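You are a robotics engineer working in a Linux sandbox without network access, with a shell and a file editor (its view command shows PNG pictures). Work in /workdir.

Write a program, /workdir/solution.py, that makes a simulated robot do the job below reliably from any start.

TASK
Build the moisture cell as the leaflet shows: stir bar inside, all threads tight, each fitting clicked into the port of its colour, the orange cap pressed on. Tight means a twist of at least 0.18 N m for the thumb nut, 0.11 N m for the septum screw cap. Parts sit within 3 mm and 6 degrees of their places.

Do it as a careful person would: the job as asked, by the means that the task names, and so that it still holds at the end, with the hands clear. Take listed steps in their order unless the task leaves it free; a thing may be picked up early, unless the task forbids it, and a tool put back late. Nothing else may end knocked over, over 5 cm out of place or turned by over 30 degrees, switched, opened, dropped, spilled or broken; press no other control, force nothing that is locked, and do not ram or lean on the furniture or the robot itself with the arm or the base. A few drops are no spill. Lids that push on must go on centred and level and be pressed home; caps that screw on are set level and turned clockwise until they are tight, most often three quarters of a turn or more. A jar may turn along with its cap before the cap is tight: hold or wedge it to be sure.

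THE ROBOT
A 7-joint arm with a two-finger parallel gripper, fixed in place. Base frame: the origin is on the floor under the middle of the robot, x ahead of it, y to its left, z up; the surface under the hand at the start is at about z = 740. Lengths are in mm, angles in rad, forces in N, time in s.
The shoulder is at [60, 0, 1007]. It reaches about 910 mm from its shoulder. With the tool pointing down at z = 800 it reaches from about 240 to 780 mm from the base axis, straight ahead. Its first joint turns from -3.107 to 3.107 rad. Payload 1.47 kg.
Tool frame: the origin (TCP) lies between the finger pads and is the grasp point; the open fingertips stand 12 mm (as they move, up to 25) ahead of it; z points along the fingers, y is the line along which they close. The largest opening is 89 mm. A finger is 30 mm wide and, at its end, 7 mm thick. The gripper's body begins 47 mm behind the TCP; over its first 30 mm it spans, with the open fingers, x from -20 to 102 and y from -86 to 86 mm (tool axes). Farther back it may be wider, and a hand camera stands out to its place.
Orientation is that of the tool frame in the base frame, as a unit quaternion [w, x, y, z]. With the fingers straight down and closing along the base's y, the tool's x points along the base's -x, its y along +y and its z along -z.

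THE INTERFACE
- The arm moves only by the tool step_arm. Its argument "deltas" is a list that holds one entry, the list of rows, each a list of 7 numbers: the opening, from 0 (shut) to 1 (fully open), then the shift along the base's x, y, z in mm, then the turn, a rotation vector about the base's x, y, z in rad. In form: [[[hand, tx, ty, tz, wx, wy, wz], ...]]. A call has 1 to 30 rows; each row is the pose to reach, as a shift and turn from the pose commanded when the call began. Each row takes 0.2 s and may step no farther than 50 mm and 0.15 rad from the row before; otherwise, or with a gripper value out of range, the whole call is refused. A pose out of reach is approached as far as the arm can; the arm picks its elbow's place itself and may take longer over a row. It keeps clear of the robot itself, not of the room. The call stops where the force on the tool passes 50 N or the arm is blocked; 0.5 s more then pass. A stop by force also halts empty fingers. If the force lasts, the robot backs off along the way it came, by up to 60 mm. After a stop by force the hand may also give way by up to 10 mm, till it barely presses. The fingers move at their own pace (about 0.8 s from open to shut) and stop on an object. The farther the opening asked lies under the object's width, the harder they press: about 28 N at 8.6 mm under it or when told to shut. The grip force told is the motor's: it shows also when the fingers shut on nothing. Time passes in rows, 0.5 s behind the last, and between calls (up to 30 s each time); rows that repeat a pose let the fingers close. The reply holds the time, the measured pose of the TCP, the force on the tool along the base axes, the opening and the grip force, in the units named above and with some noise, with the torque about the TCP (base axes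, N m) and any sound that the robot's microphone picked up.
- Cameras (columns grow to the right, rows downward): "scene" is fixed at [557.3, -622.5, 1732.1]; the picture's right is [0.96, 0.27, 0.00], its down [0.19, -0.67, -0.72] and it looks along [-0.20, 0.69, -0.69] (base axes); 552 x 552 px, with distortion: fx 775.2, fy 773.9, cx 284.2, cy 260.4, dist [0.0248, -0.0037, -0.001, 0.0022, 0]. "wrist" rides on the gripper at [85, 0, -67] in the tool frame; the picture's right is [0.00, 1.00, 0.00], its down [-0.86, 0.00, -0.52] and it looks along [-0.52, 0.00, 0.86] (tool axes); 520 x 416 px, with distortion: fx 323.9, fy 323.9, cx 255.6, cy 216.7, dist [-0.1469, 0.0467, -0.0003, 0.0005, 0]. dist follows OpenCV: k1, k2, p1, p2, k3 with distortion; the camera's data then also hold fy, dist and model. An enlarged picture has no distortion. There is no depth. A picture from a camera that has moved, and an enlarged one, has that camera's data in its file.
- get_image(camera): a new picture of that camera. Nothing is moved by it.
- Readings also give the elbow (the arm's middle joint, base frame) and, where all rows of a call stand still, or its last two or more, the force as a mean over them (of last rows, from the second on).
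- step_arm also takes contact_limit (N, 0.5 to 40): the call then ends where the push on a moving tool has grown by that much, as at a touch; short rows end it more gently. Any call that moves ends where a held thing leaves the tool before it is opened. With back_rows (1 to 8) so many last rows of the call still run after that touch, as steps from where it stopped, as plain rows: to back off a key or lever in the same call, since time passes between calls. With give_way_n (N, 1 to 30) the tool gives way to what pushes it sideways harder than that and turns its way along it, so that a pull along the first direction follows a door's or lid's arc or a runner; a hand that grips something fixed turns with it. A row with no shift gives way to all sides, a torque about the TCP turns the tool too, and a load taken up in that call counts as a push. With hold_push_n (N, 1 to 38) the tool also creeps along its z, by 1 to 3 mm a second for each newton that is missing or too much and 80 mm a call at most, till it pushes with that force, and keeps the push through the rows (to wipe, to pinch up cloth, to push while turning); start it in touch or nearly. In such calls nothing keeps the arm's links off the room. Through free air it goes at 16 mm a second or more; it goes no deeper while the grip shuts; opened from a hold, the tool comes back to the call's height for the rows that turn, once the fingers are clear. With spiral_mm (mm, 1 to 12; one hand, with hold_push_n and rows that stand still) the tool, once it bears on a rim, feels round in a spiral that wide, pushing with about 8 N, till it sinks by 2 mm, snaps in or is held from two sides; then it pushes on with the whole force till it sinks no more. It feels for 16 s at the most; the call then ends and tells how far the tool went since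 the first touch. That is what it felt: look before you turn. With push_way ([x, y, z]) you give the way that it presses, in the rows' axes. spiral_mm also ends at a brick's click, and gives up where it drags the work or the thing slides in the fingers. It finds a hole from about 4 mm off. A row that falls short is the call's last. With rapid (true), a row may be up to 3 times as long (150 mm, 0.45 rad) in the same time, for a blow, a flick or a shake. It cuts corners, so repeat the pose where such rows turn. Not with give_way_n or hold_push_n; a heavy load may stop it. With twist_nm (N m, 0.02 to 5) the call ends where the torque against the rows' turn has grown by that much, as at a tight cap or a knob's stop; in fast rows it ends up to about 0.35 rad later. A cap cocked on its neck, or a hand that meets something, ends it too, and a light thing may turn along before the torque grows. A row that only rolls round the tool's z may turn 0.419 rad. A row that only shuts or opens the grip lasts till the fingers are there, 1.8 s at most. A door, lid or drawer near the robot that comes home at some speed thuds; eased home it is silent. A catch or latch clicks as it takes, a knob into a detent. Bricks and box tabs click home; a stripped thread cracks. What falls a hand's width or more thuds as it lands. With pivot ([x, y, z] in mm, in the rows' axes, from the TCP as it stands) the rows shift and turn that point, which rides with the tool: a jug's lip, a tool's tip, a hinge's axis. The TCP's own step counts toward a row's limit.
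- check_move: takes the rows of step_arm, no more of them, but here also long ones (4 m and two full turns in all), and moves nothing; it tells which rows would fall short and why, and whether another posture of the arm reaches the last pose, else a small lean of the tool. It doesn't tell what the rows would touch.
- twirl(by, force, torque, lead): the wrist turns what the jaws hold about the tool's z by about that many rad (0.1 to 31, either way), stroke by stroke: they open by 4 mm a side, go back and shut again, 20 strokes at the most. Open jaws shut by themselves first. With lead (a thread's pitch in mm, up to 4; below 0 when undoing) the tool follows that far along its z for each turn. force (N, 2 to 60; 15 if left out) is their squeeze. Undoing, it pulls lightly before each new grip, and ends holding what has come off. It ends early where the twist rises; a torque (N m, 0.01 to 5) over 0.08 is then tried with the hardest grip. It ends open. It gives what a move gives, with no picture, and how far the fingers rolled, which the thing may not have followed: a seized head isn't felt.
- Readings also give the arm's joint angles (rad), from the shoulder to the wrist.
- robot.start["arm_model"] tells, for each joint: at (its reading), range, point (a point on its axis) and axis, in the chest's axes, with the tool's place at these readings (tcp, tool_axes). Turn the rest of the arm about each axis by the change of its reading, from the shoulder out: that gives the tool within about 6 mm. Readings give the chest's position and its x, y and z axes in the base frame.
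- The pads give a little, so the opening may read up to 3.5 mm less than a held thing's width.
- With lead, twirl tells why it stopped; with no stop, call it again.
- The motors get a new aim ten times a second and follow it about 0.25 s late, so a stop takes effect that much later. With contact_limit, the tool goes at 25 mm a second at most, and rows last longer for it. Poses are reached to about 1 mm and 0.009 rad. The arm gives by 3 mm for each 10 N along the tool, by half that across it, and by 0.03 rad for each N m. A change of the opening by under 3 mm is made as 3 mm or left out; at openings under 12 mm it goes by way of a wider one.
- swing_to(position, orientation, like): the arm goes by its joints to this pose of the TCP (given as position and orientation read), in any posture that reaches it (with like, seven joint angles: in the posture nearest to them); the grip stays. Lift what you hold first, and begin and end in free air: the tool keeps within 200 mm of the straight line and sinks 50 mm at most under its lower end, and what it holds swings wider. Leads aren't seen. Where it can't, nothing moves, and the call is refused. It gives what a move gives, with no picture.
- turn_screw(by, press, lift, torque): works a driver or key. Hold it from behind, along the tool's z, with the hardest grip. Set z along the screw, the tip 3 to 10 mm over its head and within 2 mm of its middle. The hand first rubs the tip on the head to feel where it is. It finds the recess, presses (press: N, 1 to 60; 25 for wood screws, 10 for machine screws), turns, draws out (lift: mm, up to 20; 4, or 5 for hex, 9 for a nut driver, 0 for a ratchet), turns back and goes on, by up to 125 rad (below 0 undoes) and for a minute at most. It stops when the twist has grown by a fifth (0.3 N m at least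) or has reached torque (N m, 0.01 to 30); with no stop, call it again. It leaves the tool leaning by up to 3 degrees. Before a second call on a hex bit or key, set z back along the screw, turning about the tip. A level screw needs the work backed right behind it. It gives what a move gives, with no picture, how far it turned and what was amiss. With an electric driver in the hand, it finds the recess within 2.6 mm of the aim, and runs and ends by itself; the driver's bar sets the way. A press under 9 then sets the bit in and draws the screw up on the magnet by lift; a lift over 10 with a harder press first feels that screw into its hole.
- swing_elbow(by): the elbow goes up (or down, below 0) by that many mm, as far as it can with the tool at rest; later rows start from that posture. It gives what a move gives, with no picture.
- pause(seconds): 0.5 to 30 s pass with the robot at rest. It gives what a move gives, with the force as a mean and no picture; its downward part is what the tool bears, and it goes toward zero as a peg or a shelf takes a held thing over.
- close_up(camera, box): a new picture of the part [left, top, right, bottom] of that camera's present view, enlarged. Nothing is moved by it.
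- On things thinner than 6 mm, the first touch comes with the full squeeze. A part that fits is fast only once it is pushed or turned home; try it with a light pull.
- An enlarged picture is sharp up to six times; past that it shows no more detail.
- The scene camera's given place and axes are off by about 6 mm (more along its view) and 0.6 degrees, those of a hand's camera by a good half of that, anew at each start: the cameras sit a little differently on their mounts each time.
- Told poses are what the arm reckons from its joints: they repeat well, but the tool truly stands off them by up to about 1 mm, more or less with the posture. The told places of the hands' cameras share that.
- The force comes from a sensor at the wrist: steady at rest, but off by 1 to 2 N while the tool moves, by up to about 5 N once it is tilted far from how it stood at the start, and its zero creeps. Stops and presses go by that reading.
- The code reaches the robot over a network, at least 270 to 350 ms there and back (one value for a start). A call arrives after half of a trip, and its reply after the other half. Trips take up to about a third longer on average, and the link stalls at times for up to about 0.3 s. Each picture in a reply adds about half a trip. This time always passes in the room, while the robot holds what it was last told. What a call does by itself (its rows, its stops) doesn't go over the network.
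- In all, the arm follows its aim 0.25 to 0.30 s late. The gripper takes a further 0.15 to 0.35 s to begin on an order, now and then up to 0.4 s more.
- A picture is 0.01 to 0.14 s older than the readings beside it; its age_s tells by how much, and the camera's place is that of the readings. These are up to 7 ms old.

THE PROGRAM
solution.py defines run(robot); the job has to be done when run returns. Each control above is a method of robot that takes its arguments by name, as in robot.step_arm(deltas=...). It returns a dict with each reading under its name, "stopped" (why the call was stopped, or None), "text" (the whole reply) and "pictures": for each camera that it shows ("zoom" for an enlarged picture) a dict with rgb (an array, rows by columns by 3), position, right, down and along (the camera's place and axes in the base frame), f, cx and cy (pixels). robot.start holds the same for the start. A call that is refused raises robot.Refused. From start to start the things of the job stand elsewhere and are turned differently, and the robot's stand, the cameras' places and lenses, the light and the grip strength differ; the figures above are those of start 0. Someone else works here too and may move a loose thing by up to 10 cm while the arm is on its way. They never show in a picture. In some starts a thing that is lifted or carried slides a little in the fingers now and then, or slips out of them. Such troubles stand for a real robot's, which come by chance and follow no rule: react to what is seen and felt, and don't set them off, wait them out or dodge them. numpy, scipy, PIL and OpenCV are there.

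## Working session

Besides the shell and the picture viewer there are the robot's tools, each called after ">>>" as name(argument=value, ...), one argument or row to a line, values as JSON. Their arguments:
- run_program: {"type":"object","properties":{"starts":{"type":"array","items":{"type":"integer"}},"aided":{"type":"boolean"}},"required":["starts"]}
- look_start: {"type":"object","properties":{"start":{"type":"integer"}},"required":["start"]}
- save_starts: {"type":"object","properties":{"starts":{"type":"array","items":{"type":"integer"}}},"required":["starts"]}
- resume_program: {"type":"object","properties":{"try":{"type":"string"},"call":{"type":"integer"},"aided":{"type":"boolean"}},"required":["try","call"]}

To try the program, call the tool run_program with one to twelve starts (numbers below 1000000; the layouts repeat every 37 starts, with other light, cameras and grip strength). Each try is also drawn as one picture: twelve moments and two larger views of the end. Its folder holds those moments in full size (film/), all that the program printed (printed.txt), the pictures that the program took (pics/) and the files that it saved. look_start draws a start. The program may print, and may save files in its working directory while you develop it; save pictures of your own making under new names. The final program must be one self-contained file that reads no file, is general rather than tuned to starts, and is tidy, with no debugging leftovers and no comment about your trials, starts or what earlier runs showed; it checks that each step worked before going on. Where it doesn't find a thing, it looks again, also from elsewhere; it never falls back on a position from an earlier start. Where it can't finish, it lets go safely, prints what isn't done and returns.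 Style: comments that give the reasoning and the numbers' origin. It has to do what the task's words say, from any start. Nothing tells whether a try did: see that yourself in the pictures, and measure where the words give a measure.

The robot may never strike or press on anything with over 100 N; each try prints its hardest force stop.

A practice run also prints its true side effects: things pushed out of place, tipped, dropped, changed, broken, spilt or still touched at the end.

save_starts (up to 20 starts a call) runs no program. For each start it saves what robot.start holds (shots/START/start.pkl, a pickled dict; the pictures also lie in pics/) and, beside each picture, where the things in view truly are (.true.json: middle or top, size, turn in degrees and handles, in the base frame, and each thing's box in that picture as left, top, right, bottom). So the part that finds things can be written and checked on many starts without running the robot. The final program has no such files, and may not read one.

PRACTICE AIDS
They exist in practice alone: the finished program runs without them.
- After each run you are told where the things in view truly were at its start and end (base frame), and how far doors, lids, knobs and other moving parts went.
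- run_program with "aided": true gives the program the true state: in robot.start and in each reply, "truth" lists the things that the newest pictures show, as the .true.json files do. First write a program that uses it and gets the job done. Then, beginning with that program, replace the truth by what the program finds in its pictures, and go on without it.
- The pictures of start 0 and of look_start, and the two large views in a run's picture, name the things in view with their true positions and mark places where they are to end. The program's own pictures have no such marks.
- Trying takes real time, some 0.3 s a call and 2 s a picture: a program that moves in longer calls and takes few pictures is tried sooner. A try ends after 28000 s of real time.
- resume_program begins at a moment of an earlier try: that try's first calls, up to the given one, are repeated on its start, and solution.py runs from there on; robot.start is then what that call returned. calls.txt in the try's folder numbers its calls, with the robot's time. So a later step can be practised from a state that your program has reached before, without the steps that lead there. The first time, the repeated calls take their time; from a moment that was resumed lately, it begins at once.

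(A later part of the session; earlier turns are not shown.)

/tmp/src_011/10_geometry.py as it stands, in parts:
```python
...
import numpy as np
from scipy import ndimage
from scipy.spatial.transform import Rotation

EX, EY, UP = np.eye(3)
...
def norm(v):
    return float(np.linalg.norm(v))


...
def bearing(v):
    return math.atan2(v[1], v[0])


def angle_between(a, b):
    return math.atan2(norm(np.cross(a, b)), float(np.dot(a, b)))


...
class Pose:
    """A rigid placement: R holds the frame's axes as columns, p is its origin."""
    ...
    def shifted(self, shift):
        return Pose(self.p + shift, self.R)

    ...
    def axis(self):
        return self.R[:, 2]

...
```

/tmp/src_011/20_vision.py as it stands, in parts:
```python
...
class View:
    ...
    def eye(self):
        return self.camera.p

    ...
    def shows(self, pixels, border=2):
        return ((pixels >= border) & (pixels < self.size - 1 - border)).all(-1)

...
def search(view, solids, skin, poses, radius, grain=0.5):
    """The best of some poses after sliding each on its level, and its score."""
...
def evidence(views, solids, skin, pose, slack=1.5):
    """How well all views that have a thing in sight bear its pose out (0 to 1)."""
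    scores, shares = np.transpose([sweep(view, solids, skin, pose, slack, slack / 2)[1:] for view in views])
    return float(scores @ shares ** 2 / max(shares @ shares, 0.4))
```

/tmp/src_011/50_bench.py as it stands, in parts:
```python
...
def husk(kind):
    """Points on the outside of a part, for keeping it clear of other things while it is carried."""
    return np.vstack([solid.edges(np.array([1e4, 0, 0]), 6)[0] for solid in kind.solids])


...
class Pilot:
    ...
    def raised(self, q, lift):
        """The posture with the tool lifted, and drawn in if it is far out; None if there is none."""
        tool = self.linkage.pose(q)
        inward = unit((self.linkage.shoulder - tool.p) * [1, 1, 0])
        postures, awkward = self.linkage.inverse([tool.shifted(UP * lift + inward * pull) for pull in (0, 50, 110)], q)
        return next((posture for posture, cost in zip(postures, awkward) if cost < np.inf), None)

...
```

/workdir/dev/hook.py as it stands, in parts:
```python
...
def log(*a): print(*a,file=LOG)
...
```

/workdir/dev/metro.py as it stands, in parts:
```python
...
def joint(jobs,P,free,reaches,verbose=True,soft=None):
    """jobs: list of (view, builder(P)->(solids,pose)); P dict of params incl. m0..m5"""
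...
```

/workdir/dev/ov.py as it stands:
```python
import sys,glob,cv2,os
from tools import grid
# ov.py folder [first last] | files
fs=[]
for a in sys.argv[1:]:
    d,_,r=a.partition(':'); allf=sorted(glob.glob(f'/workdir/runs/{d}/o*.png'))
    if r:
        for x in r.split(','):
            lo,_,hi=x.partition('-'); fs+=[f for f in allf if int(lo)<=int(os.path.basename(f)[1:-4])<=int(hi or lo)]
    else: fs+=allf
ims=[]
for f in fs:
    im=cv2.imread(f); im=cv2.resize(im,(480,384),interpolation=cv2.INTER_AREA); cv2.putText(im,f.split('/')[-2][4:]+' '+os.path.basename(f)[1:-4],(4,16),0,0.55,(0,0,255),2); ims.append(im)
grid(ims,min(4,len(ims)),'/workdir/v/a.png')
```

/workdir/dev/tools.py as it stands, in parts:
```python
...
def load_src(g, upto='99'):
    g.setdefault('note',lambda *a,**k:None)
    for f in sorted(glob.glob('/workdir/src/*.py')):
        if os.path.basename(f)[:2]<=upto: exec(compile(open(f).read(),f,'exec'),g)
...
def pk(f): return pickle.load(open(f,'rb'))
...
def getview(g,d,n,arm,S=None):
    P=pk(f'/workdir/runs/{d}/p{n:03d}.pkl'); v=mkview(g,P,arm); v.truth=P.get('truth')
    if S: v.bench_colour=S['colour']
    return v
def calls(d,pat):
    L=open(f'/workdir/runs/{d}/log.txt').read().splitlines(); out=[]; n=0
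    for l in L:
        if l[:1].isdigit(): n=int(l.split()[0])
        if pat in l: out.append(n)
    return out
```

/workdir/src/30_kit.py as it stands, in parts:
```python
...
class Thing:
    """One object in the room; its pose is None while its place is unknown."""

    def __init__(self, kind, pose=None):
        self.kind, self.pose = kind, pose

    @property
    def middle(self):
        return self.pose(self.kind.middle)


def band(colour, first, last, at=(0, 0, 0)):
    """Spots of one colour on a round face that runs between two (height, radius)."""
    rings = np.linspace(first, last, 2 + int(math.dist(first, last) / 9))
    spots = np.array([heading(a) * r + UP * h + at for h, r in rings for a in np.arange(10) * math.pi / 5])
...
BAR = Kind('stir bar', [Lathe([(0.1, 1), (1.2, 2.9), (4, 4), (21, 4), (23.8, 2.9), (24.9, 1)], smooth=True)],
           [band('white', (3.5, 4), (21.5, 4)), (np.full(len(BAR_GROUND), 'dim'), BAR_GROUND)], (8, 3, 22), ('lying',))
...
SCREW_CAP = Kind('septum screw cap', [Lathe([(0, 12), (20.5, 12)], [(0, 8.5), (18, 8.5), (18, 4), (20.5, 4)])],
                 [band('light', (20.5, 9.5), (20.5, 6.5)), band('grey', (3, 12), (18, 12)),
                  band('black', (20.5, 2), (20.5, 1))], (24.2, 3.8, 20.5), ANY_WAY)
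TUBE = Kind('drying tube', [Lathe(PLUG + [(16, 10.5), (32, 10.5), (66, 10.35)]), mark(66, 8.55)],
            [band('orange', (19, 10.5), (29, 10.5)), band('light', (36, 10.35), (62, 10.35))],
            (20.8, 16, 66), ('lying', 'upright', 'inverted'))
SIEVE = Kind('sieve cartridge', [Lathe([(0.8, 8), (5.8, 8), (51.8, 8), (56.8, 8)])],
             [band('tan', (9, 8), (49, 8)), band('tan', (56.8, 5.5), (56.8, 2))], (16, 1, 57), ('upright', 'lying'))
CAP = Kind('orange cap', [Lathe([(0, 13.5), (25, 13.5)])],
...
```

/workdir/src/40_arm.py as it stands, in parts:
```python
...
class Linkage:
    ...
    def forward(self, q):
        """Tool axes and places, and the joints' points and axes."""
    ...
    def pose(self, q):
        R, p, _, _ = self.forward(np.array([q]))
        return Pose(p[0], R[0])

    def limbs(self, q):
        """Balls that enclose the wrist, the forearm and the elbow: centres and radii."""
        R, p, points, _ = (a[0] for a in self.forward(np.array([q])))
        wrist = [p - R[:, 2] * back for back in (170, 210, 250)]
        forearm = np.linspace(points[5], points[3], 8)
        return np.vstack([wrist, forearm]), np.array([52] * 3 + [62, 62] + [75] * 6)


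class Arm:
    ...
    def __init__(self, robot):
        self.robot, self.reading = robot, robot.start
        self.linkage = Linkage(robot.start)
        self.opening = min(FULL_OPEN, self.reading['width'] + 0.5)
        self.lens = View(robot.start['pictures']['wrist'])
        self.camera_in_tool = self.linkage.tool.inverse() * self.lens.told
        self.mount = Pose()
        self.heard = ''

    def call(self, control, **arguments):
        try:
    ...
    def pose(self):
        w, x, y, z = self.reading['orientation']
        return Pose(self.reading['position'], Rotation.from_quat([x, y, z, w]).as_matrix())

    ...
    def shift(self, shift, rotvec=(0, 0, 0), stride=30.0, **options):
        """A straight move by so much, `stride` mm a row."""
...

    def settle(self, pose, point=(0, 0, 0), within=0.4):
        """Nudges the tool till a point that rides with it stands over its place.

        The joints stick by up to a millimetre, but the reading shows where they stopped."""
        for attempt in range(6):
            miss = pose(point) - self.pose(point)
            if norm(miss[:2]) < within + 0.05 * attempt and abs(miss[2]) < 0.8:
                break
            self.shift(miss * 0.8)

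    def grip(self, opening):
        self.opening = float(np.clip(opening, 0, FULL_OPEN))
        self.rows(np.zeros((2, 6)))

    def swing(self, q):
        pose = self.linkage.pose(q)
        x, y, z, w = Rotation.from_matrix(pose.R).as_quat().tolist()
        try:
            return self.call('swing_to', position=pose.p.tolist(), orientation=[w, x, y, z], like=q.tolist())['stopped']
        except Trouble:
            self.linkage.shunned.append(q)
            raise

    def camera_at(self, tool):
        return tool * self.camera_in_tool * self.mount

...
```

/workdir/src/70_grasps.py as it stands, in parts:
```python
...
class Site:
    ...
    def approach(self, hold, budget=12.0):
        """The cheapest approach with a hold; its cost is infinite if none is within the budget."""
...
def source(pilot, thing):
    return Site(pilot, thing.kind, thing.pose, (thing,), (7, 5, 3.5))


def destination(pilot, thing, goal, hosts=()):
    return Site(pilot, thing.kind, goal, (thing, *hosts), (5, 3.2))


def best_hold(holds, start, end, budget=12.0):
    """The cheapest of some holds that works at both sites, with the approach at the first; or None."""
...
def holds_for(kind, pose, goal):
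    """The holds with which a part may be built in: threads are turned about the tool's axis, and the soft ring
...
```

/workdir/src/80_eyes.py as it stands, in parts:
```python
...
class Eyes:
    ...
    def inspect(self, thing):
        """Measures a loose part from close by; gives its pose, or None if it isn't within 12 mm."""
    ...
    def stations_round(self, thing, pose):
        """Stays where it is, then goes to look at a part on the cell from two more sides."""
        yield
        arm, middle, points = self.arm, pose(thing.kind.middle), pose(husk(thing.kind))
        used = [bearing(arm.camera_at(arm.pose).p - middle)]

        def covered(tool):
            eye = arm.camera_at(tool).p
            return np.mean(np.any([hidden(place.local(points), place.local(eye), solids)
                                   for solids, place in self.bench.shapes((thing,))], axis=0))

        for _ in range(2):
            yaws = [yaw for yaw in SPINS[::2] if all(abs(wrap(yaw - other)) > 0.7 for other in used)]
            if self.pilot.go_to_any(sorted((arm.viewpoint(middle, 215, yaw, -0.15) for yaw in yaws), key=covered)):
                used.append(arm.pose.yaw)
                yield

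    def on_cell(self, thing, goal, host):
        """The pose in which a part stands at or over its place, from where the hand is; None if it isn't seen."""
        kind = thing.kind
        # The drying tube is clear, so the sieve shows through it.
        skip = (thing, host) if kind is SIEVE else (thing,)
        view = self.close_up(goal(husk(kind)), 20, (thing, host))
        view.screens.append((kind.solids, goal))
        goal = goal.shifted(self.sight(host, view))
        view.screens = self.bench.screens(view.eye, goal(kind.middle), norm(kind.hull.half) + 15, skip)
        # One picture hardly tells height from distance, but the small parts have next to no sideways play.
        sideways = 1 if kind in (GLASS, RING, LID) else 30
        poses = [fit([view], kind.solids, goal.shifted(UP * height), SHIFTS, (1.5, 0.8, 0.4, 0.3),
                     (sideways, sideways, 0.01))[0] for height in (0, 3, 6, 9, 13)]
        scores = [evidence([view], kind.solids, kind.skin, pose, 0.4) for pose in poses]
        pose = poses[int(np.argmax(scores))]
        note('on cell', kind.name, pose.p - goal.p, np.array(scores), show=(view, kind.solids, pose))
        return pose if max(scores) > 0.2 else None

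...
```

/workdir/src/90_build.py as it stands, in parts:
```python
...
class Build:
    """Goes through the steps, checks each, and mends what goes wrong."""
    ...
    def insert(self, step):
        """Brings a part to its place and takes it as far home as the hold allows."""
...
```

```bash
cd /workdir && ls runs/012_start4/state*; cat > /tmp/a.py <<'E'
import sys,re; sys.path.insert(0,'/workdir/dev')
from tools import *
load_src(globals())
S=pk('/workdir/runs/012_start4/state_07.pkl')
class R: start=S['start']
B=Build(R); b=B.bench
for t,(p,f) in zip([b.base,b.leaflet]+b.stands+b.parts,S['poses']): t.pose=p and Pose(*p)
b.level=S['level']
step=B.to_do[8]; thing=step.thing
end=destination(B.pilot,thing,step.goal); plan=best_hold(holds_for(TUBE,thing.pose,step.goal),source(B.pilot,thing),end)
pl=end.approach(plan[0]); print(plan[1].posture,pl.posture)
a=np.array([0.445, 0.915, 0.005, 0.749, -0.005, 1.48, 0.578]); L=B.arm.linkage
bq=B.pilot.raised(pl.posture,60)
count = math.ceil(np.max(np.abs(bq - a) / [0.9, 0.8, 1.0, 1.0, 1.5, 1.2, 3.2])); print(count)
for q in np.linspace(a,bq,count*4+1): print(q,L.pose(q).p,L.pose(q).axis)
print(L.low,L.high)
E
python /tmp/a.py; grep -h -B1 "REFUSED" runs/00[68]_start1/log.txt | cut -c1-220; sed -n '/^20[0-9] swing_to/p;/^21[0-9] swing_to/p' runs/012_start4/log.txt | cut -c1-220
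```

```text
runs/012_start4/state_00.pkl
runs/012_start4/state_01.pkl
runs/012_start4/state_02.pkl
runs/012_start4/state_03.pkl
runs/012_start4/state_04.pkl
runs/012_start4/state_05.pkl
runs/012_start4/state_06.pkl
runs/012_start4/state_07.pkl
runs/012_start4/state_08.pkl
runs/012_start4/state_09.pkl
[ 0.45  1.01 -0.    1.07  0.    1.07  0.59] [ 1.18  0.88 -0.    1.48 -1.28  1.84  2.4 ]
1
[ 0.45  0.92  0.01  0.75 -0.01  1.48  0.58] [680.41 297.01 942.48] [-0. -0. -1.]
[ 0.63  0.88  0.    0.94 -0.33  1.58  1.01] [611.69 304.67 900.6 ] [-0.   -0.4  -0.92]
[ 0.82  0.84 -0.    1.13 -0.65  1.67  1.45] [560.99 306.85 897.36] [ 0.17 -0.71 -0.69]
[ 1.    0.8  -0.01  1.32 -0.98  1.77  1.88] [524.11 326.11 924.48] [ 0.44 -0.82 -0.36]
[ 1.19  0.76 -0.01  1.51 -1.3   1.86  2.32] [483.28 374.67 968.  ] [ 0.71 -0.71 -0.  ]
[-3.05 -2.02 -3.05 -0.05 -3.05 -1.5  -3.05] [3.05 2.06 3.05 3.16 3.05 2.3  3.05]
2 swing_to {} t 4.7 p [418.0, 4.3, 1094.1] F [0.0, -0.1, 0.2] T [0.0, 0.02, -0.01] w 88.9 0.1 q [0.283, -0.721, -0.333, 2.391, 0.072, 1.098, -1.138] dq 0.00 3.6s
3 swing_to REFUSED swing_to was refused: it found no way there; nothing moved
--
every row is in reach
1 swing_to REFUSED swing_to was refused: it found no way there; nothing moved
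--
6 swing_to {} t 12.3 p [392.9, -61.7, 1090.9] F [0.2, 0.4, 0.1] T [-0.05, 0.05, -0.02] w 88.9 0.1 q [-0.192, -0.869, -0.094, 2.555, 0.178, 0.993, -0.625] dq 0.01 3.1s
7 swing_to REFUSED swing_to was refused: it found no way there; nothing moved
--
9 swing_to {} t 15.3 p [410.9, -97.6, 1083.2] F [0.3, 0.3, 0.0] T [-0.05, 0.07, -0.03] w 88.9 0.0 q [-0.367, -0.752, -0.002, 2.505, 0.229, 0.953, -0.468] dq 0.01 1.7s
10 swing_to REFUSED swing_to was refused: it found no way there; nothing moved
    [-0.37, -0.9, 0, 2.6, 0.23, 0.96, -0.47] [ 385.52  -87.51 1083.48]
11 swing_to REFUSED swing_to was refused: it found no way there; nothing moved
202 swing_to {} t 427.7 p [681.3, 299.3, 820.3] F [1.0, 0.2, 0.4] T [-0.01, 0.13, -0.01] w 34.8 0.0 q [0.447, 0.951, 0.005, 1.035, -0.005, 1.157, 0.588] dq 0.01 3.5s
209 swing_to {} t 438.3 p [680.2, 297.3, 944.1] F [1.1, 0.0, 0.3] T [0.01, 0.16, 0.0] w 20.8 28.0 q [0.445, 0.895, 0.007, 0.78, -0.007, 1.459, 0.578] dq 0.01 9.0s
210 swing_to {} t 443.0 p [483.1, 374.7, 1108.7] F [2.7, 2.2, 0.4] T [0.08, 0.04, -0.59] w 20.8 27.9 q [1.222, 0.557, -0.045, 1.48, -1.368, 1.913, 2.066] dq 0.02 18.1s
211 swing_to {} t 444.3 p [483.6, 373.5, 968.2] F [2.6, 1.7, 0.1] T [0.07, 0.02, -0.53] w 20.8 28.1 q [1.203, 0.757, -0.03, 1.525, -1.295, 1.854, 2.32] dq 0.02 4.2s
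```

```bash
cd /workdir && cat > /tmp/a.py <<'E'
import sys,re,glob; import numpy as np
np.set_printoptions(precision=2,suppress=True,linewidth=200)
D=[]
for f in glob.glob('/workdir/runs/01[12]_start*/log.txt'):
    prev=None; pc=None
    for l in open(f):
        if not l[:1].isdigit(): continue
        m=re.search(r' p (\[[^]]*\])',l)
        if not m: continue
        p=np.array(eval(m.group(1))); F=np.array(eval(re.search(r' F (\[[^]]*\])',l).group(1)))
        c=re.search(r'step_arm \((\d+), array\((\[[^]]*\])\), \{\}',l)
        cmd=np.array(eval(c.group(2)))[1:4] if c else None
        if c and prev is not None and c.group(1)=='1' and np.linalg.norm(cmd)<2.5 and abs(F[2])<1.5 and abs(cmd[2]+1)>1e-6:
            D.append([*cmd,*(p-prev),*(pc if pc is not None else [np.nan]*3),*p])
        prev=p; pc=cmd
D=np.array(D); print(len(D))
rad=D[:,9:11]-[60,0]; rad/=np.linalg.norm(rad,axis=1)[:,None]; tan=rad[:,::-1]*[-1,1]
for name,e in (('rad',rad),('tan',tan)):
    c=(D[:,:2]*e).sum(1); m=(D[:,3:5]*e).sum(1); pc=(D[:,6:8]*e).sum(1)
    print(name)
    for lo,hi in ((0,.1),(.1,.2),(.2,.35),(.35,.5),(.5,.8),(.8,2.5)):
        for lab,k2 in (('same',pc*c>0),('rev',pc*c<0)):
            k=(abs(c)>=lo)&(abs(c)<hi)&k2
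            if k.sum()>2: x=m[k]*np.sign(c[k]); print('  ',lo,hi,lab,k.sum(),'cmd %.2f moved %.2f sd %.2f'%(abs(c[k]).mean(),x.mean(),x.std()))
c=D[:,2]; m=D[:,5]
for lo,hi in ((0,.1),(.1,.2),(.2,.35),(.35,.5),(.5,.8),(.8,2.5)):
    k=(abs(c)>=lo)&(abs(c)<hi); x=m[k]*np.sign(c[k]); print('z',lo,hi,k.sum(),'cmd %.2f moved %.2f sd %.2f'%(abs(c[k]).mean(),x.mean(),x.std()))
E
python /tmp/a.py
```

```text
317
rad
   0 0.1 same 19 cmd 0.05 moved 0.20 sd 0.41
   0 0.1 rev 28 cmd 0.06 moved -0.01 sd 0.38
   0.1 0.2 same 17 cmd 0.15 moved 0.48 sd 0.35
   0.1 0.2 rev 23 cmd 0.15 moved 0.09 sd 0.36
   0.2 0.35 same 27 cmd 0.27 moved 0.46 sd 0.41
   0.2 0.35 rev 37 cmd 0.28 moved 0.34 sd 0.31
   0.35 0.5 same 30 cmd 0.43 moved 0.74 sd 0.47
   0.35 0.5 rev 39 cmd 0.41 moved 0.53 sd 0.41
   0.5 0.8 same 17 cmd 0.61 moved 0.99 sd 0.40
   0.5 0.8 rev 49 cmd 0.62 moved 1.02 sd 0.41
   0.8 2.5 same 4 cmd 0.88 moved 1.56 sd 0.28
   0.8 2.5 rev 4 cmd 0.90 moved 1.22 sd 0.13
tan
   0 0.1 same 14 cmd 0.05 moved 0.13 sd 0.43
   0 0.1 rev 21 cmd 0.05 moved -0.01 sd 0.34
   0.1 0.2 same 21 cmd 0.15 moved 0.34 sd 0.42
   0.1 0.2 rev 18 cmd 0.15 moved 0.11 sd 0.38
   0.2 0.35 same 34 cmd 0.27 moved 0.49 sd 0.44
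   0.2 0.35 rev 48 cmd 0.28 moved 0.37 sd 0.40
   0.35 0.5 same 12 cmd 0.44 moved 0.69 sd 0.61
   0.35 0.5 rev 41 cmd 0.43 moved 0.70 sd 0.44
   0.5 0.8 same 15 cmd 0.59 moved 1.11 sd 0.40
   0.5 0.8 rev 59 cmd 0.62 moved 1.12 sd 0.40
   0.8 2.5 same 3 cmd 0.92 moved 1.67 sd 0.34
   0.8 2.5 rev 8 cmd 0.99 moved 1.62 sd 0.57
z 0 0.1 53 cmd 0.05 moved 0.06 sd 0.26
z 0.1 0.2 43 cmd 0.15 moved 0.28 sd 0.40
z 0.2 0.35 75 cmd 0.28 moved 0.41 sd 0.51
z 0.35 0.5 52 cmd 0.41 moved 0.54 sd 0.53
z 0.5 0.8 63 cmd 0.64 moved 1.10 sd 0.40
z 0.8 2.5 31 cmd 1.02 moved 1.53 sd 0.57
```

```bash
cd /workdir && cat > /tmp/a.py <<'E'
import sys,re,glob; import numpy as np
np.set_printoptions(precision=2,suppress=True,linewidth=200)
S=[]
for f in glob.glob('/workdir/runs/01[12]_start*/log.txt'):
    seq=[]
    for l in open(f):
        if not l[:1].isdigit(): continue
        m=re.search(r' p (\[[^]]*\])',l)
        if not m: continue
        p=np.array(eval(m.group(1))); F=np.array(eval(re.search(r' F (\[[^]]*\])',l).group(1)))
        c=re.search(r'step_arm \((\d+), array\((\[[^]]*\])\)',l)
        cmd=np.array(eval(c.group(2)))[1:4] if c and 'stopped' not in l and 'hold_push' not in l and abs(F[2])<2 else None
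        seq.append((p,cmd))
    S.append(seq)
# autocorrelation of the step residuals: independent pose errors give -0.5, a random walk 0
for name,sel in (('all',lambda a,b:True),('small-small',lambda a,b:0<np.linalg.norm(a)<2.5 and 0<np.linalg.norm(b)<2.5),('small-down',lambda a,b:0<np.linalg.norm(a)<2.5 and b[2]<-5),('down-down',lambda a,b:a[2]<-5 and b[2]<-5),('any-zero',lambda a,b:np.linalg.norm(b)==0)):
    R=[]
    for seq in S:
        for (p0,_),(p1,c1),(p2,c2) in zip(seq,seq[1:],seq[2:]):
            if c1 is not None and c2 is not None and sel(c1,c2):
                r=(p1[:2]-[60,0]); r/=np.linalg.norm(r); M=np.array([[*r,0],[-r[1],r[0],0],[0,0,1]])
                R.append([*M@(p1-p0-c1),*M@(p2-p1-c2)])
    R=np.array(R); print(name,len(R),'mean',R[:,3:].mean(0),'sd',R[:,3:].std(0),'corr',[round(np.corrcoef(R[:,k],R[:,3+k])[0,1],2) for k in range(3)])
E
python /tmp/a.py
```

```text
all 757 mean [-0.05 -0.01 -0.08] sd [0.45 0.43 0.75] corr [np.float64(-0.35), np.float64(-0.48), np.float64(-0.19)]
small-small 201 mean [0.03 0.   0.02] sd [0.48 0.56 0.52] corr [np.float64(-0.49), np.float64(-0.62), np.float64(-0.46)]
small-down 48 mean [ 0.06 -0.03 -0.08] sd [0.36 0.44 0.4 ] corr [np.float64(-0.5), np.float64(-0.55), np.float64(-0.35)]
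down-down 103 mean [ 0.01  0.06 -0.02] sd [0.39 0.39 0.63] corr [np.float64(-0.45), np.float64(-0.22), np.float64(-0.53)]
any-zero 144 mean [0.05 0.01 0.06] sd [0.19 0.13 0.27] corr [np.float64(-0.5), np.float64(-0.15), np.float64(-0.12)]
```

```bash
cd /workdir && ls runs/011_start0/*.pkl | grep -v '/p[0-9]' ; grep -n "# in hand\|# inspect\|^# plan" runs/011_start0/log.txt | awk '{print $1,$2,$3,$4,$(NF-1),$NF}' | tr '\n' ';'; cd dev; python ov.py 012_start3:60-190 ; grep -n "on cell" ../runs/012_start{3,4,10}/log.txt | sed 's/..\/runs\/012_//; s/log.txt//' | cut -c1-130
```

```text
runs/011_start0/state_0.pkl
runs/011_start0/state_bar.pkl
runs/011_start0/state_glass.pkl
runs/011_start0/state_lid.pkl
runs/011_start0/state_nut0.pkl
runs/011_start0/state_nut1.pkl
runs/011_start0/state_ring.pkl
runs/011_start0/state_screw.pkl
runs/011_start0/state_septum.pkl
runs/011_start0/state_tube.pkl
51:# inspect glass cell 0.71 0.47;56:# in hand [-0.19 ] 0.51;63:# in hand [ -0.] 0.6;84:# inspect stir bar 0.84 0.66;89:# in hand [-0.05 0.] 0.81;95:# in hand [-0.76 ] 0.61;116:# inspect seal ring 0.54 0.73;122:# in hand [-0.21 -0.] 0.91;129:# in hand [-0.16 0.] 0.81;150:# inspect lid [0.58 0.82 0.79;155:# in hand [ 0.] 0.89;161:# in hand [ 0.] 0.85;186:# inspect thumb nut 0.93 0.71;192:# in hand [ 0.] 0.92;199:# in hand [-0.13 0.] 0.9;228:# inspect thumb nut 0.94 0.69;234:# in hand [-0.14 0.] 0.88;240:# in hand [-0.87 -0.] 0.93;264:# inspect septum [ 0.89 0.75;269:# in hand [-0.51 -0.] 0.83;275:# in hand [-0.49 ] 0.83;310:# inspect septum screw 0.81 0.59;317:# in hand [-0.56 -0.] 0.9;323:# in hand [-0.85 ] 0.82;344:# inspect drying tube 0.85 0.72;351:# in hand [-0.58 ] 0.93;358:# in hand [-0.4 ] 0.78;start3/:80:# on cell glass cell [ 0.75  0.08 -0.45] [0.44 0.3  0.19 0.19 0.19]
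start3/:146:# on cell seal ring [0.56 0.3  0.39] [0.8  0.79 0.29 0.08 0.04]
start3/:174:# on cell lid [-0.37  0.34  1.09] [0.73 0.73 0.28 0.04 0.01]
start3/:208:# on cell septum [ 0.06  0.06 -0.01] [0.68 0.52 0.24 0.03 0.03]
start3/:243:# on cell septum screw cap [0.01 0.09 2.41] [0.21 0.22 0.15 0.1  0.06]
start3/:247:# on cell septum screw cap [-0.02  0.    0.73] [0.28 0.28 0.18 0.04 0.04]
start3/:285:# on cell drying tube [0.02 0.02 0.42] [0.2  0.11 0.09 0.06 0.09]
start3/:753:# on cell sieve cartridge [-0.   -0.    1.69] [0. 0. 0. 0. 0.]
start3/:757:# on cell sieve cartridge [ 0.01  0.   -0.36] [0. 0. 0. 0. 0.]
start3/:761:# on cell sieve cartridge [-0.  -0.  12.2] [0. 0. 0. 0. 0.]
start4/:74:# on cell glass cell [0.6  0.73 0.58] [0.51 0.51 0.27 0.27 0.23]
start4/:139:# on cell seal ring [0.06 0.29 0.14] [0.82 0.82 0.49 0.09 0.04]
start4/:170:# on cell lid [0.09 0.27 0.94] [0.74 0.74 0.23 0.04 0.02]
start4/:207:# on cell septum [ 0.   -0.05  0.61] [0.69 0.69 0.2  0.09 0.03]
start4/:244:# on cell septum screw cap [ 0.03 -0.02  0.6 ] [0.23 0.23 0.17 0.05 0.05]
start4/:323:# on cell drying tube [-0.05 -0.05  0.01] [0.31 0.22 0.14 0.08 0.05]
start4/:430:# on cell sieve cartridge [ 0.   -0.   14.11] [0. 0. 0. 0. 0.]
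start4/:434:# on cell sieve cartridge [ 0.    0.01 -0.84] [0. 0. 0. 0. 0.]
start4/:438:# on cell sieve cartridge [-0.    0.    4.53] [0. 0. 0. 0. 0.]
start4/:442:# on cell sieve cartridge [-0.    0.    8.48] [0. 0. 0. 0. 0.]
start4/:446:# on cell sieve cartridge [ 0.    0.01 -0.52] [0. 0. 0. 0. 0.]
start4/:450:# on cell sieve cartridge [0.   0.   8.09] [0. 0. 0. 0. 0.]
start10/:81:# on cell glass cell [ 0.46 -0.06  0.33] [0.55 0.34 0.3  0.22 0.23]
start10/:142:# on cell seal ring [0.58 0.14 0.68] [0.83 0.83 0.5  0.08 0.05]
start10/:170:# on cell lid [-0.7  -0.42  0.62] [0.76 0.76 0.17 0.04 0.01]
start10/:209:# on cell septum [-0.09 -0.03  0.19] [0.71 0.71 0.12 0.08 0.03]
start10/:240:# on cell septum screw cap [ 0.04 -0.05  0.76] [0.21 0.21 0.11 0.06 0.06]
start10/:274:# on cell drying tube [0.05 0.03 1.07] [0.48 0.28 0.19 0.14 0.1 ]
start10/:411:# on cell sieve cartridge [-0.    0.    3.45] [0. 0. 0. 0. 0.]
start10/:415:# on cell sieve cartridge [-0.   -0.   -0.32] [0. 0. 0. 0. 0.]
start10/:419:# on cell sieve cartridge [0.   0.01 0.42] [0. 0. 0. 0. 0.]
start10/:423:# on cell sieve cartridge [-0.   -0.    1.64] [0. 0. 0. 0. 0.]
start10/:427:# on cell sieve cartridge [ 0.   -0.    8.01] [0. 0. 0. 0. 0.]
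start10/:431:# on cell sieve cartridge [ 0.01 -0.01  5.29] [0. 0. 0. 0. 0.]
```

View /workdir/v/a.png

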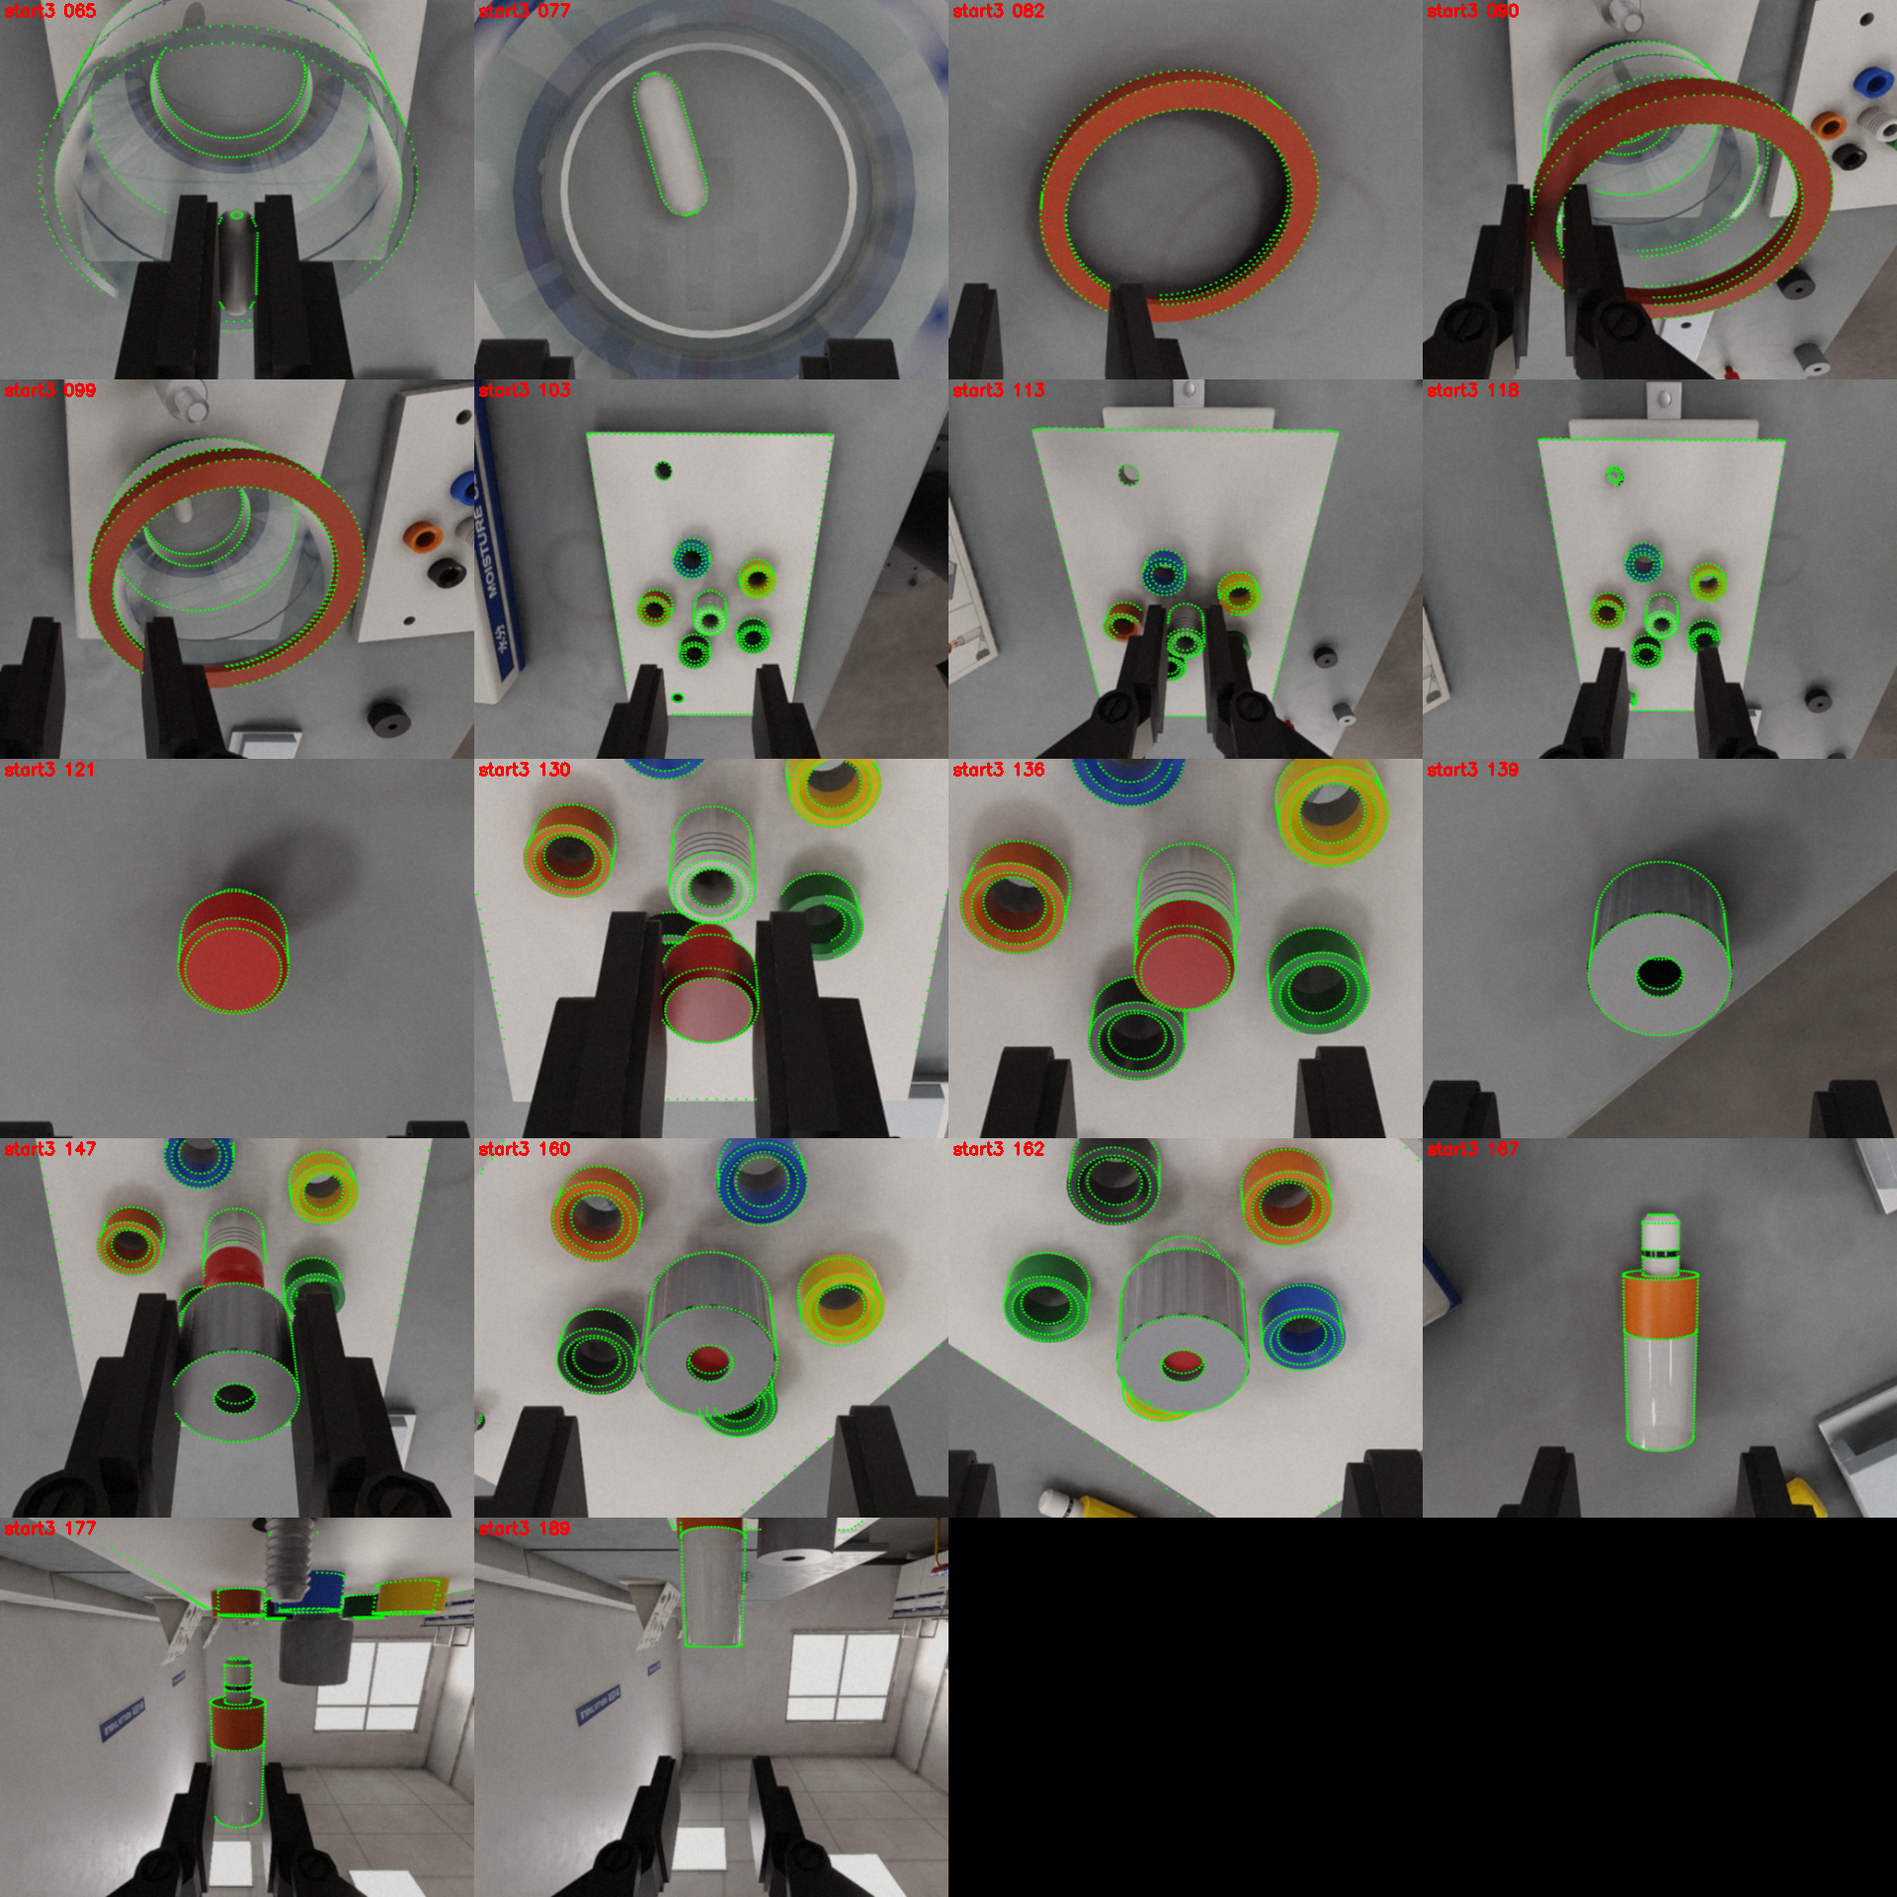

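```bash
cd /workdir && cp -r src /tmp/src_012 && python - <<'E'
import re
def sub(f,a,b,n=1):
    p='src/'+f; s=open(p).read(); assert s.count(a)>=1,(f,a); assert n!=1 or s.count(a)==1,(f,a,s.count(a)); open(p,'w').write(s.replace(a,b))
sub('10_geometry.py','from scipy import ndimage\n','from scipy import linalg, ndimage\n')
sub('30_kit.py',"(16, 1, 57), ('upright', 'lying'))","(16, 48.5, 57), ('upright', 'lying'))")
sub('40_arm.py','''    def limbs(self, q):''','''    def give(self, q):
        """How far (mm, rad) the tool yields to each N and N m: as the robot's data say, and by another
        1.2 mrad for each N m on a joint. The joints' share sends a tool that is pushed up outward as well."""
        R, p, points, axes = (a[0] for a in self.forward(np.array([q])))
        J = np.hstack([np.cross(axes, p - points) / 1000, axes]).T
        wrist = linalg.block_diag(R @ np.diag([0.15, 0.15, 0.3]) @ R.T, 0.03 * np.eye(3))
        return wrist + np.diag([1.2] * 3 + [0.0012] * 3) @ J @ J.T

    def limbs(self, q):''')
sub('40_arm.py','''    @property
    def force(self):
        return np.array(self.reading.get('mean force', self.reading['wrist_force']))
''','''    @property
    def wrench(self):
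        """Force and torque on the tool, over what the sensor read when it was last known to be free."""
        return np.array([*self.reading.get('mean force', self.reading['wrist_force']), *self.reading['torque']]) - self.zero

    def tare(self):
        self.zero = self.zero + self.wrench
''')
sub('40_arm.py',"""        self.heard = ''

    def call""","""        self.zero = np.zeros(6)
        self.heard = ''

    def call""")
s=open('src/40_arm.py').read()
a=s.index('    def settle('); b=s.index('    def grip(')
s=s[:a]+'''    def settle(self, pose, point=(0, 0, 0), within=0.4):
        """Nudges the tool till a point that rides with it stands over its place.

        Each move ends some 0.3 mm off at random, so small misses are averaged rather than chased."""
        for count in (2, 3, 4):
            miss = pose(point) - self.pose(point)
            if norm(miss * [1, 1, 0.4]) < within * count / 2:
                break
            self.shift(miss if norm(miss) > 1.4 else miss / count)

    def bear(self, force, point):
        """Moves the commanded pose so that the tool pushes straight down through a point with a force."""
        wanted = force * np.concatenate([UP, np.cross(point - self.pose.p, UP) / 1000])
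        move = self.linkage.give(self.posture) @ (self.wrench - wanted)
        self.shift(move[:3], move[3:], stride=4.0)

'''+s[b:]
a=s.index('    def swing('); b=s.index('    def camera_at(')
s=s[:a]+'''    def swing(self, q, splits=2):
        """Goes to a posture by the joints. A refused swing is halved: its way may have sagged too far."""
        pose = self.linkage.pose(q)
        x, y, z, w = Rotation.from_matrix(pose.R).as_quat().tolist()
        try:
            return self.call('swing_to', position=pose.p.tolist(), orientation=[w, x, y, z], like=q.tolist())['stopped']
        except Trouble:
            if not splits:
                self.linkage.shunned.append(q)
                raise
        return self.swing((self.posture + q) / 2, splits - 1) or self.swing(q, splits - 1)

'''+s[b:]
open('src/40_arm.py','w').write(s)

sub('80_eyes.py','''        """Stays where it is, then goes to look at a part on the cell from two more sides."""
        yield
        arm, middle, points = self.arm, pose(thing.kind.middle), pose(husk(thing.kind))
        used = [bearing(arm.camera_at(arm.pose).p - middle)]
''','''        """Goes to look at a part on the cell from three sides, beginning where it is if the view is good."""
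        arm, middle, points = self.arm, pose(thing.kind.middle), pose(husk(thing.kind))
        camera, used = arm.camera_at(arm.pose), []
        if arm.pose.axis[2] < -0.85 and norm(camera.p - middle) < 260 and angle_between(camera.axis, middle - camera.p) < 0.5:
            used.append(bearing(camera.p - middle))
            yield
''')
sub('80_eyes.py','''        for _ in range(2):
            yaws =''','''        for _ in range(3 - len(used)):
            yaws =''')
sub('80_eyes.py','''        scores = [evidence([view], kind.solids, kind.skin, pose, 0.4) for pose in poses]
''','''        # Through the screw cap's hole the septum shows.
        skin = [np.char.replace(kind.skin[0], 'black', 'red'), kind.skin[1]] if kind is SCREW_CAP else kind.skin
        scores = [evidence([view], kind.solids, skin, pose, 0.4) for pose in poses]
''')
E
cat > /tmp/a.py <<'E'
import sys,re; sys.path.insert(0,'/workdir/dev')
from tools import *
load_src(globals())
def note(*a,show=None): print('   ',*a)
for d in ('011_start0','011_start10'):
    S=pk(f'/workdir/runs/{d}/state_0.pkl'); print(S.keys())
    class R: start=S['start']
    B=Build(R); b=B.bench; arm=B.arm; arm.mount=Pose(*S['mount']); b.level=S['level']; B.eyes.bench_colour=S['colour']
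    for t,(p,f) in zip([b.base,b.leaflet]+b.stands+b.parts,S['poses']): t.pose=p and Pose(*p)
    L=open(f'/workdir/runs/{d}/log.txt').read().splitlines(); n=0; name=None
    for l in L:
        if l[:1].isdigit(): n=int(l.split()[0])
        if l.startswith('# inspect'): name=l[10:l.index('[')].strip(); n0=n
        if l.startswith('# in hand') and name:
            v=getview(globals(),d,n,arm,S); th=min([t for t in b.parts if t.kind.name==name],key=lambda t:norm(t.middle-v.tool.p)); name=None
            arm.look=lambda *a:v
            print(d,n); B.eyes.inspect(th)
            keep=th.pose
            if th.kind in (TUBE,BAR):
                for s in (-25,-16,16,25): th.pose=keep.shifted(keep.axis*s); print('  shifted',s,end=''); B.eyes.inspect(th)
            th.pose=keep
E
python /tmp/a.py
```

```text
dict_keys(['poses', 'level', 'mount', 'area', 'colour', 'opening', 'start', 'n'])
011_start0 33
    inspect glass cell [-0.28 -0.56  0.  ] 0.5525960922241211 0.4731587767601013
011_start0 56
    inspect stir bar [0.56 1.67 0.  ] 0.6425589323043823 0.09807874262332916
  shifted -25    inspect stir bar [ 2.7  -4.52  0.  ] 0.4594029486179352 0.010317609779528277
  shifted -16    inspect stir bar [ 7.65 -4.46  0.  ] 0.4469437897205353 0.06828752160072327
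  shifted 16    inspect stir bar [1.97 0.24 0.  ] 0.6650492548942566 0.11885386775511733
  shifted 25    inspect stir bar [ 1.56 -1.29  0.  ] 0.5141700506210327 0.299501672066123
011_start0 79
    inspect seal ring [ 0.58 -0.03  0.  ] 0.8873884677886963 0.609754741191864
011_start0 102
    inspect lid [1.   0.36 0.  ] 0.8831698894500732 0.7377071976661682
011_start0 129
    inspect thumb nut [ 6.24 -7.83  0.  ] 0.26574307680130005 0.10135982930660246
011_start0 158
    inspect thumb nut [ 0.09 -0.11  0.  ] 0.8998324871063232 0.5701714158058167
011_start0 180
    inspect septum [ 0.68 -0.46  0.  ] 0.8164040446281433 0.5481225252151489
011_start0 217
    inspect septum screw cap [ 0.39 -0.85  0.  ] 0.9005857706069946 0.5113633275032043
011_start0 239
    inspect drying tube [0.28 0.3  0.  ] 0.678274393081665 0.5969932079315186
  shifted -25    inspect drying tube [-14.82 -11.54   0.  ] 0.32555320858955383 0.2235533893108368
  shifted -16    inspect drying tube [-12.07  -9.62   0.  ] 0.7081507444381714 0.6089140772819519
  shifted 16    inspect drying tube [12.72 10.32  0.  ] 0.6636542677879333 0.5844395160675049
  shifted 25    inspect drying tube [14.22 11.37  0.  ] 0.24078823626041412 0.16679695248603818
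dict_keys(['poses', 'level', 'mount', 'area', 'colour', 'opening', 'start', 'n'])
011_start10 33
    inspect glass cell [-0.32 -0.55  0.  ] 0.47531941533088684 0.3970721662044525
011_start10 63
    inspect stir bar [ 1.66 -2.07  0.  ] 0.595557451248169 0.0634927973151207
  shifted -25    inspect stir bar [ 0.16 -1.65  0.  ] 0.7407650947570801 0.3841390060324247
  shifted -16    inspect stir bar [-0.21 -0.84  0.  ] 0.6687123775482178 0.20511390121818399
  shifted 16    inspect stir bar [-11.12   2.26   0.  ] 0.5484001040458679 0.04024263843894005
  shifted 25    inspect stir bar [-7.94  0.31  0.  ] 0.5214178562164307 0.017296838111617936
011_start10 85
    inspect seal ring [-1.01 -0.32  0.  ] 0.40129348635673523 0.5471651554107666
011_start10 108
    inspect lid [0.41 0.32 0.  ] 0.754657506942749 0.6629366278648376
011_start10 126
    inspect thumb nut [ 0.73 -0.98  0.  ] 0.9253150224685669 0.5756280422210693
011_start10 152
    inspect thumb nut [0.35 0.25 0.  ] 0.9119447469711304 0.5790601968765259
011_start10 174
    inspect septum [0.72 0.9  0.  ] 0.8577089905738831 0.48966726660728455
011_start10 218
    inspect septum screw cap [ 0.39 -0.77  0.  ] 0.8904513120651245 0.39879724383354187
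011_start10 240
    inspect drying tube [ 0.01 -0.04  0.  ] 0.8086419701576233 0.7686684131622314
  shifted -25    inspect drying tube [ -2.53 -12.53   0.  ] 0.3130336105823517 0.13306359946727753
  shifted -16    inspect drying tube [ -2.18 -10.73   0.  ] 0.35952961444854736 0.22923804819583893
  shifted 16    inspect drying tube [ 2.25 10.88  0.  ] 0.3501328229904175 0.224015012383461
  shifted 25    inspect drying tube [ 2.64 12.9   0.  ] 0.26050975918769836 0.12026137113571167
```

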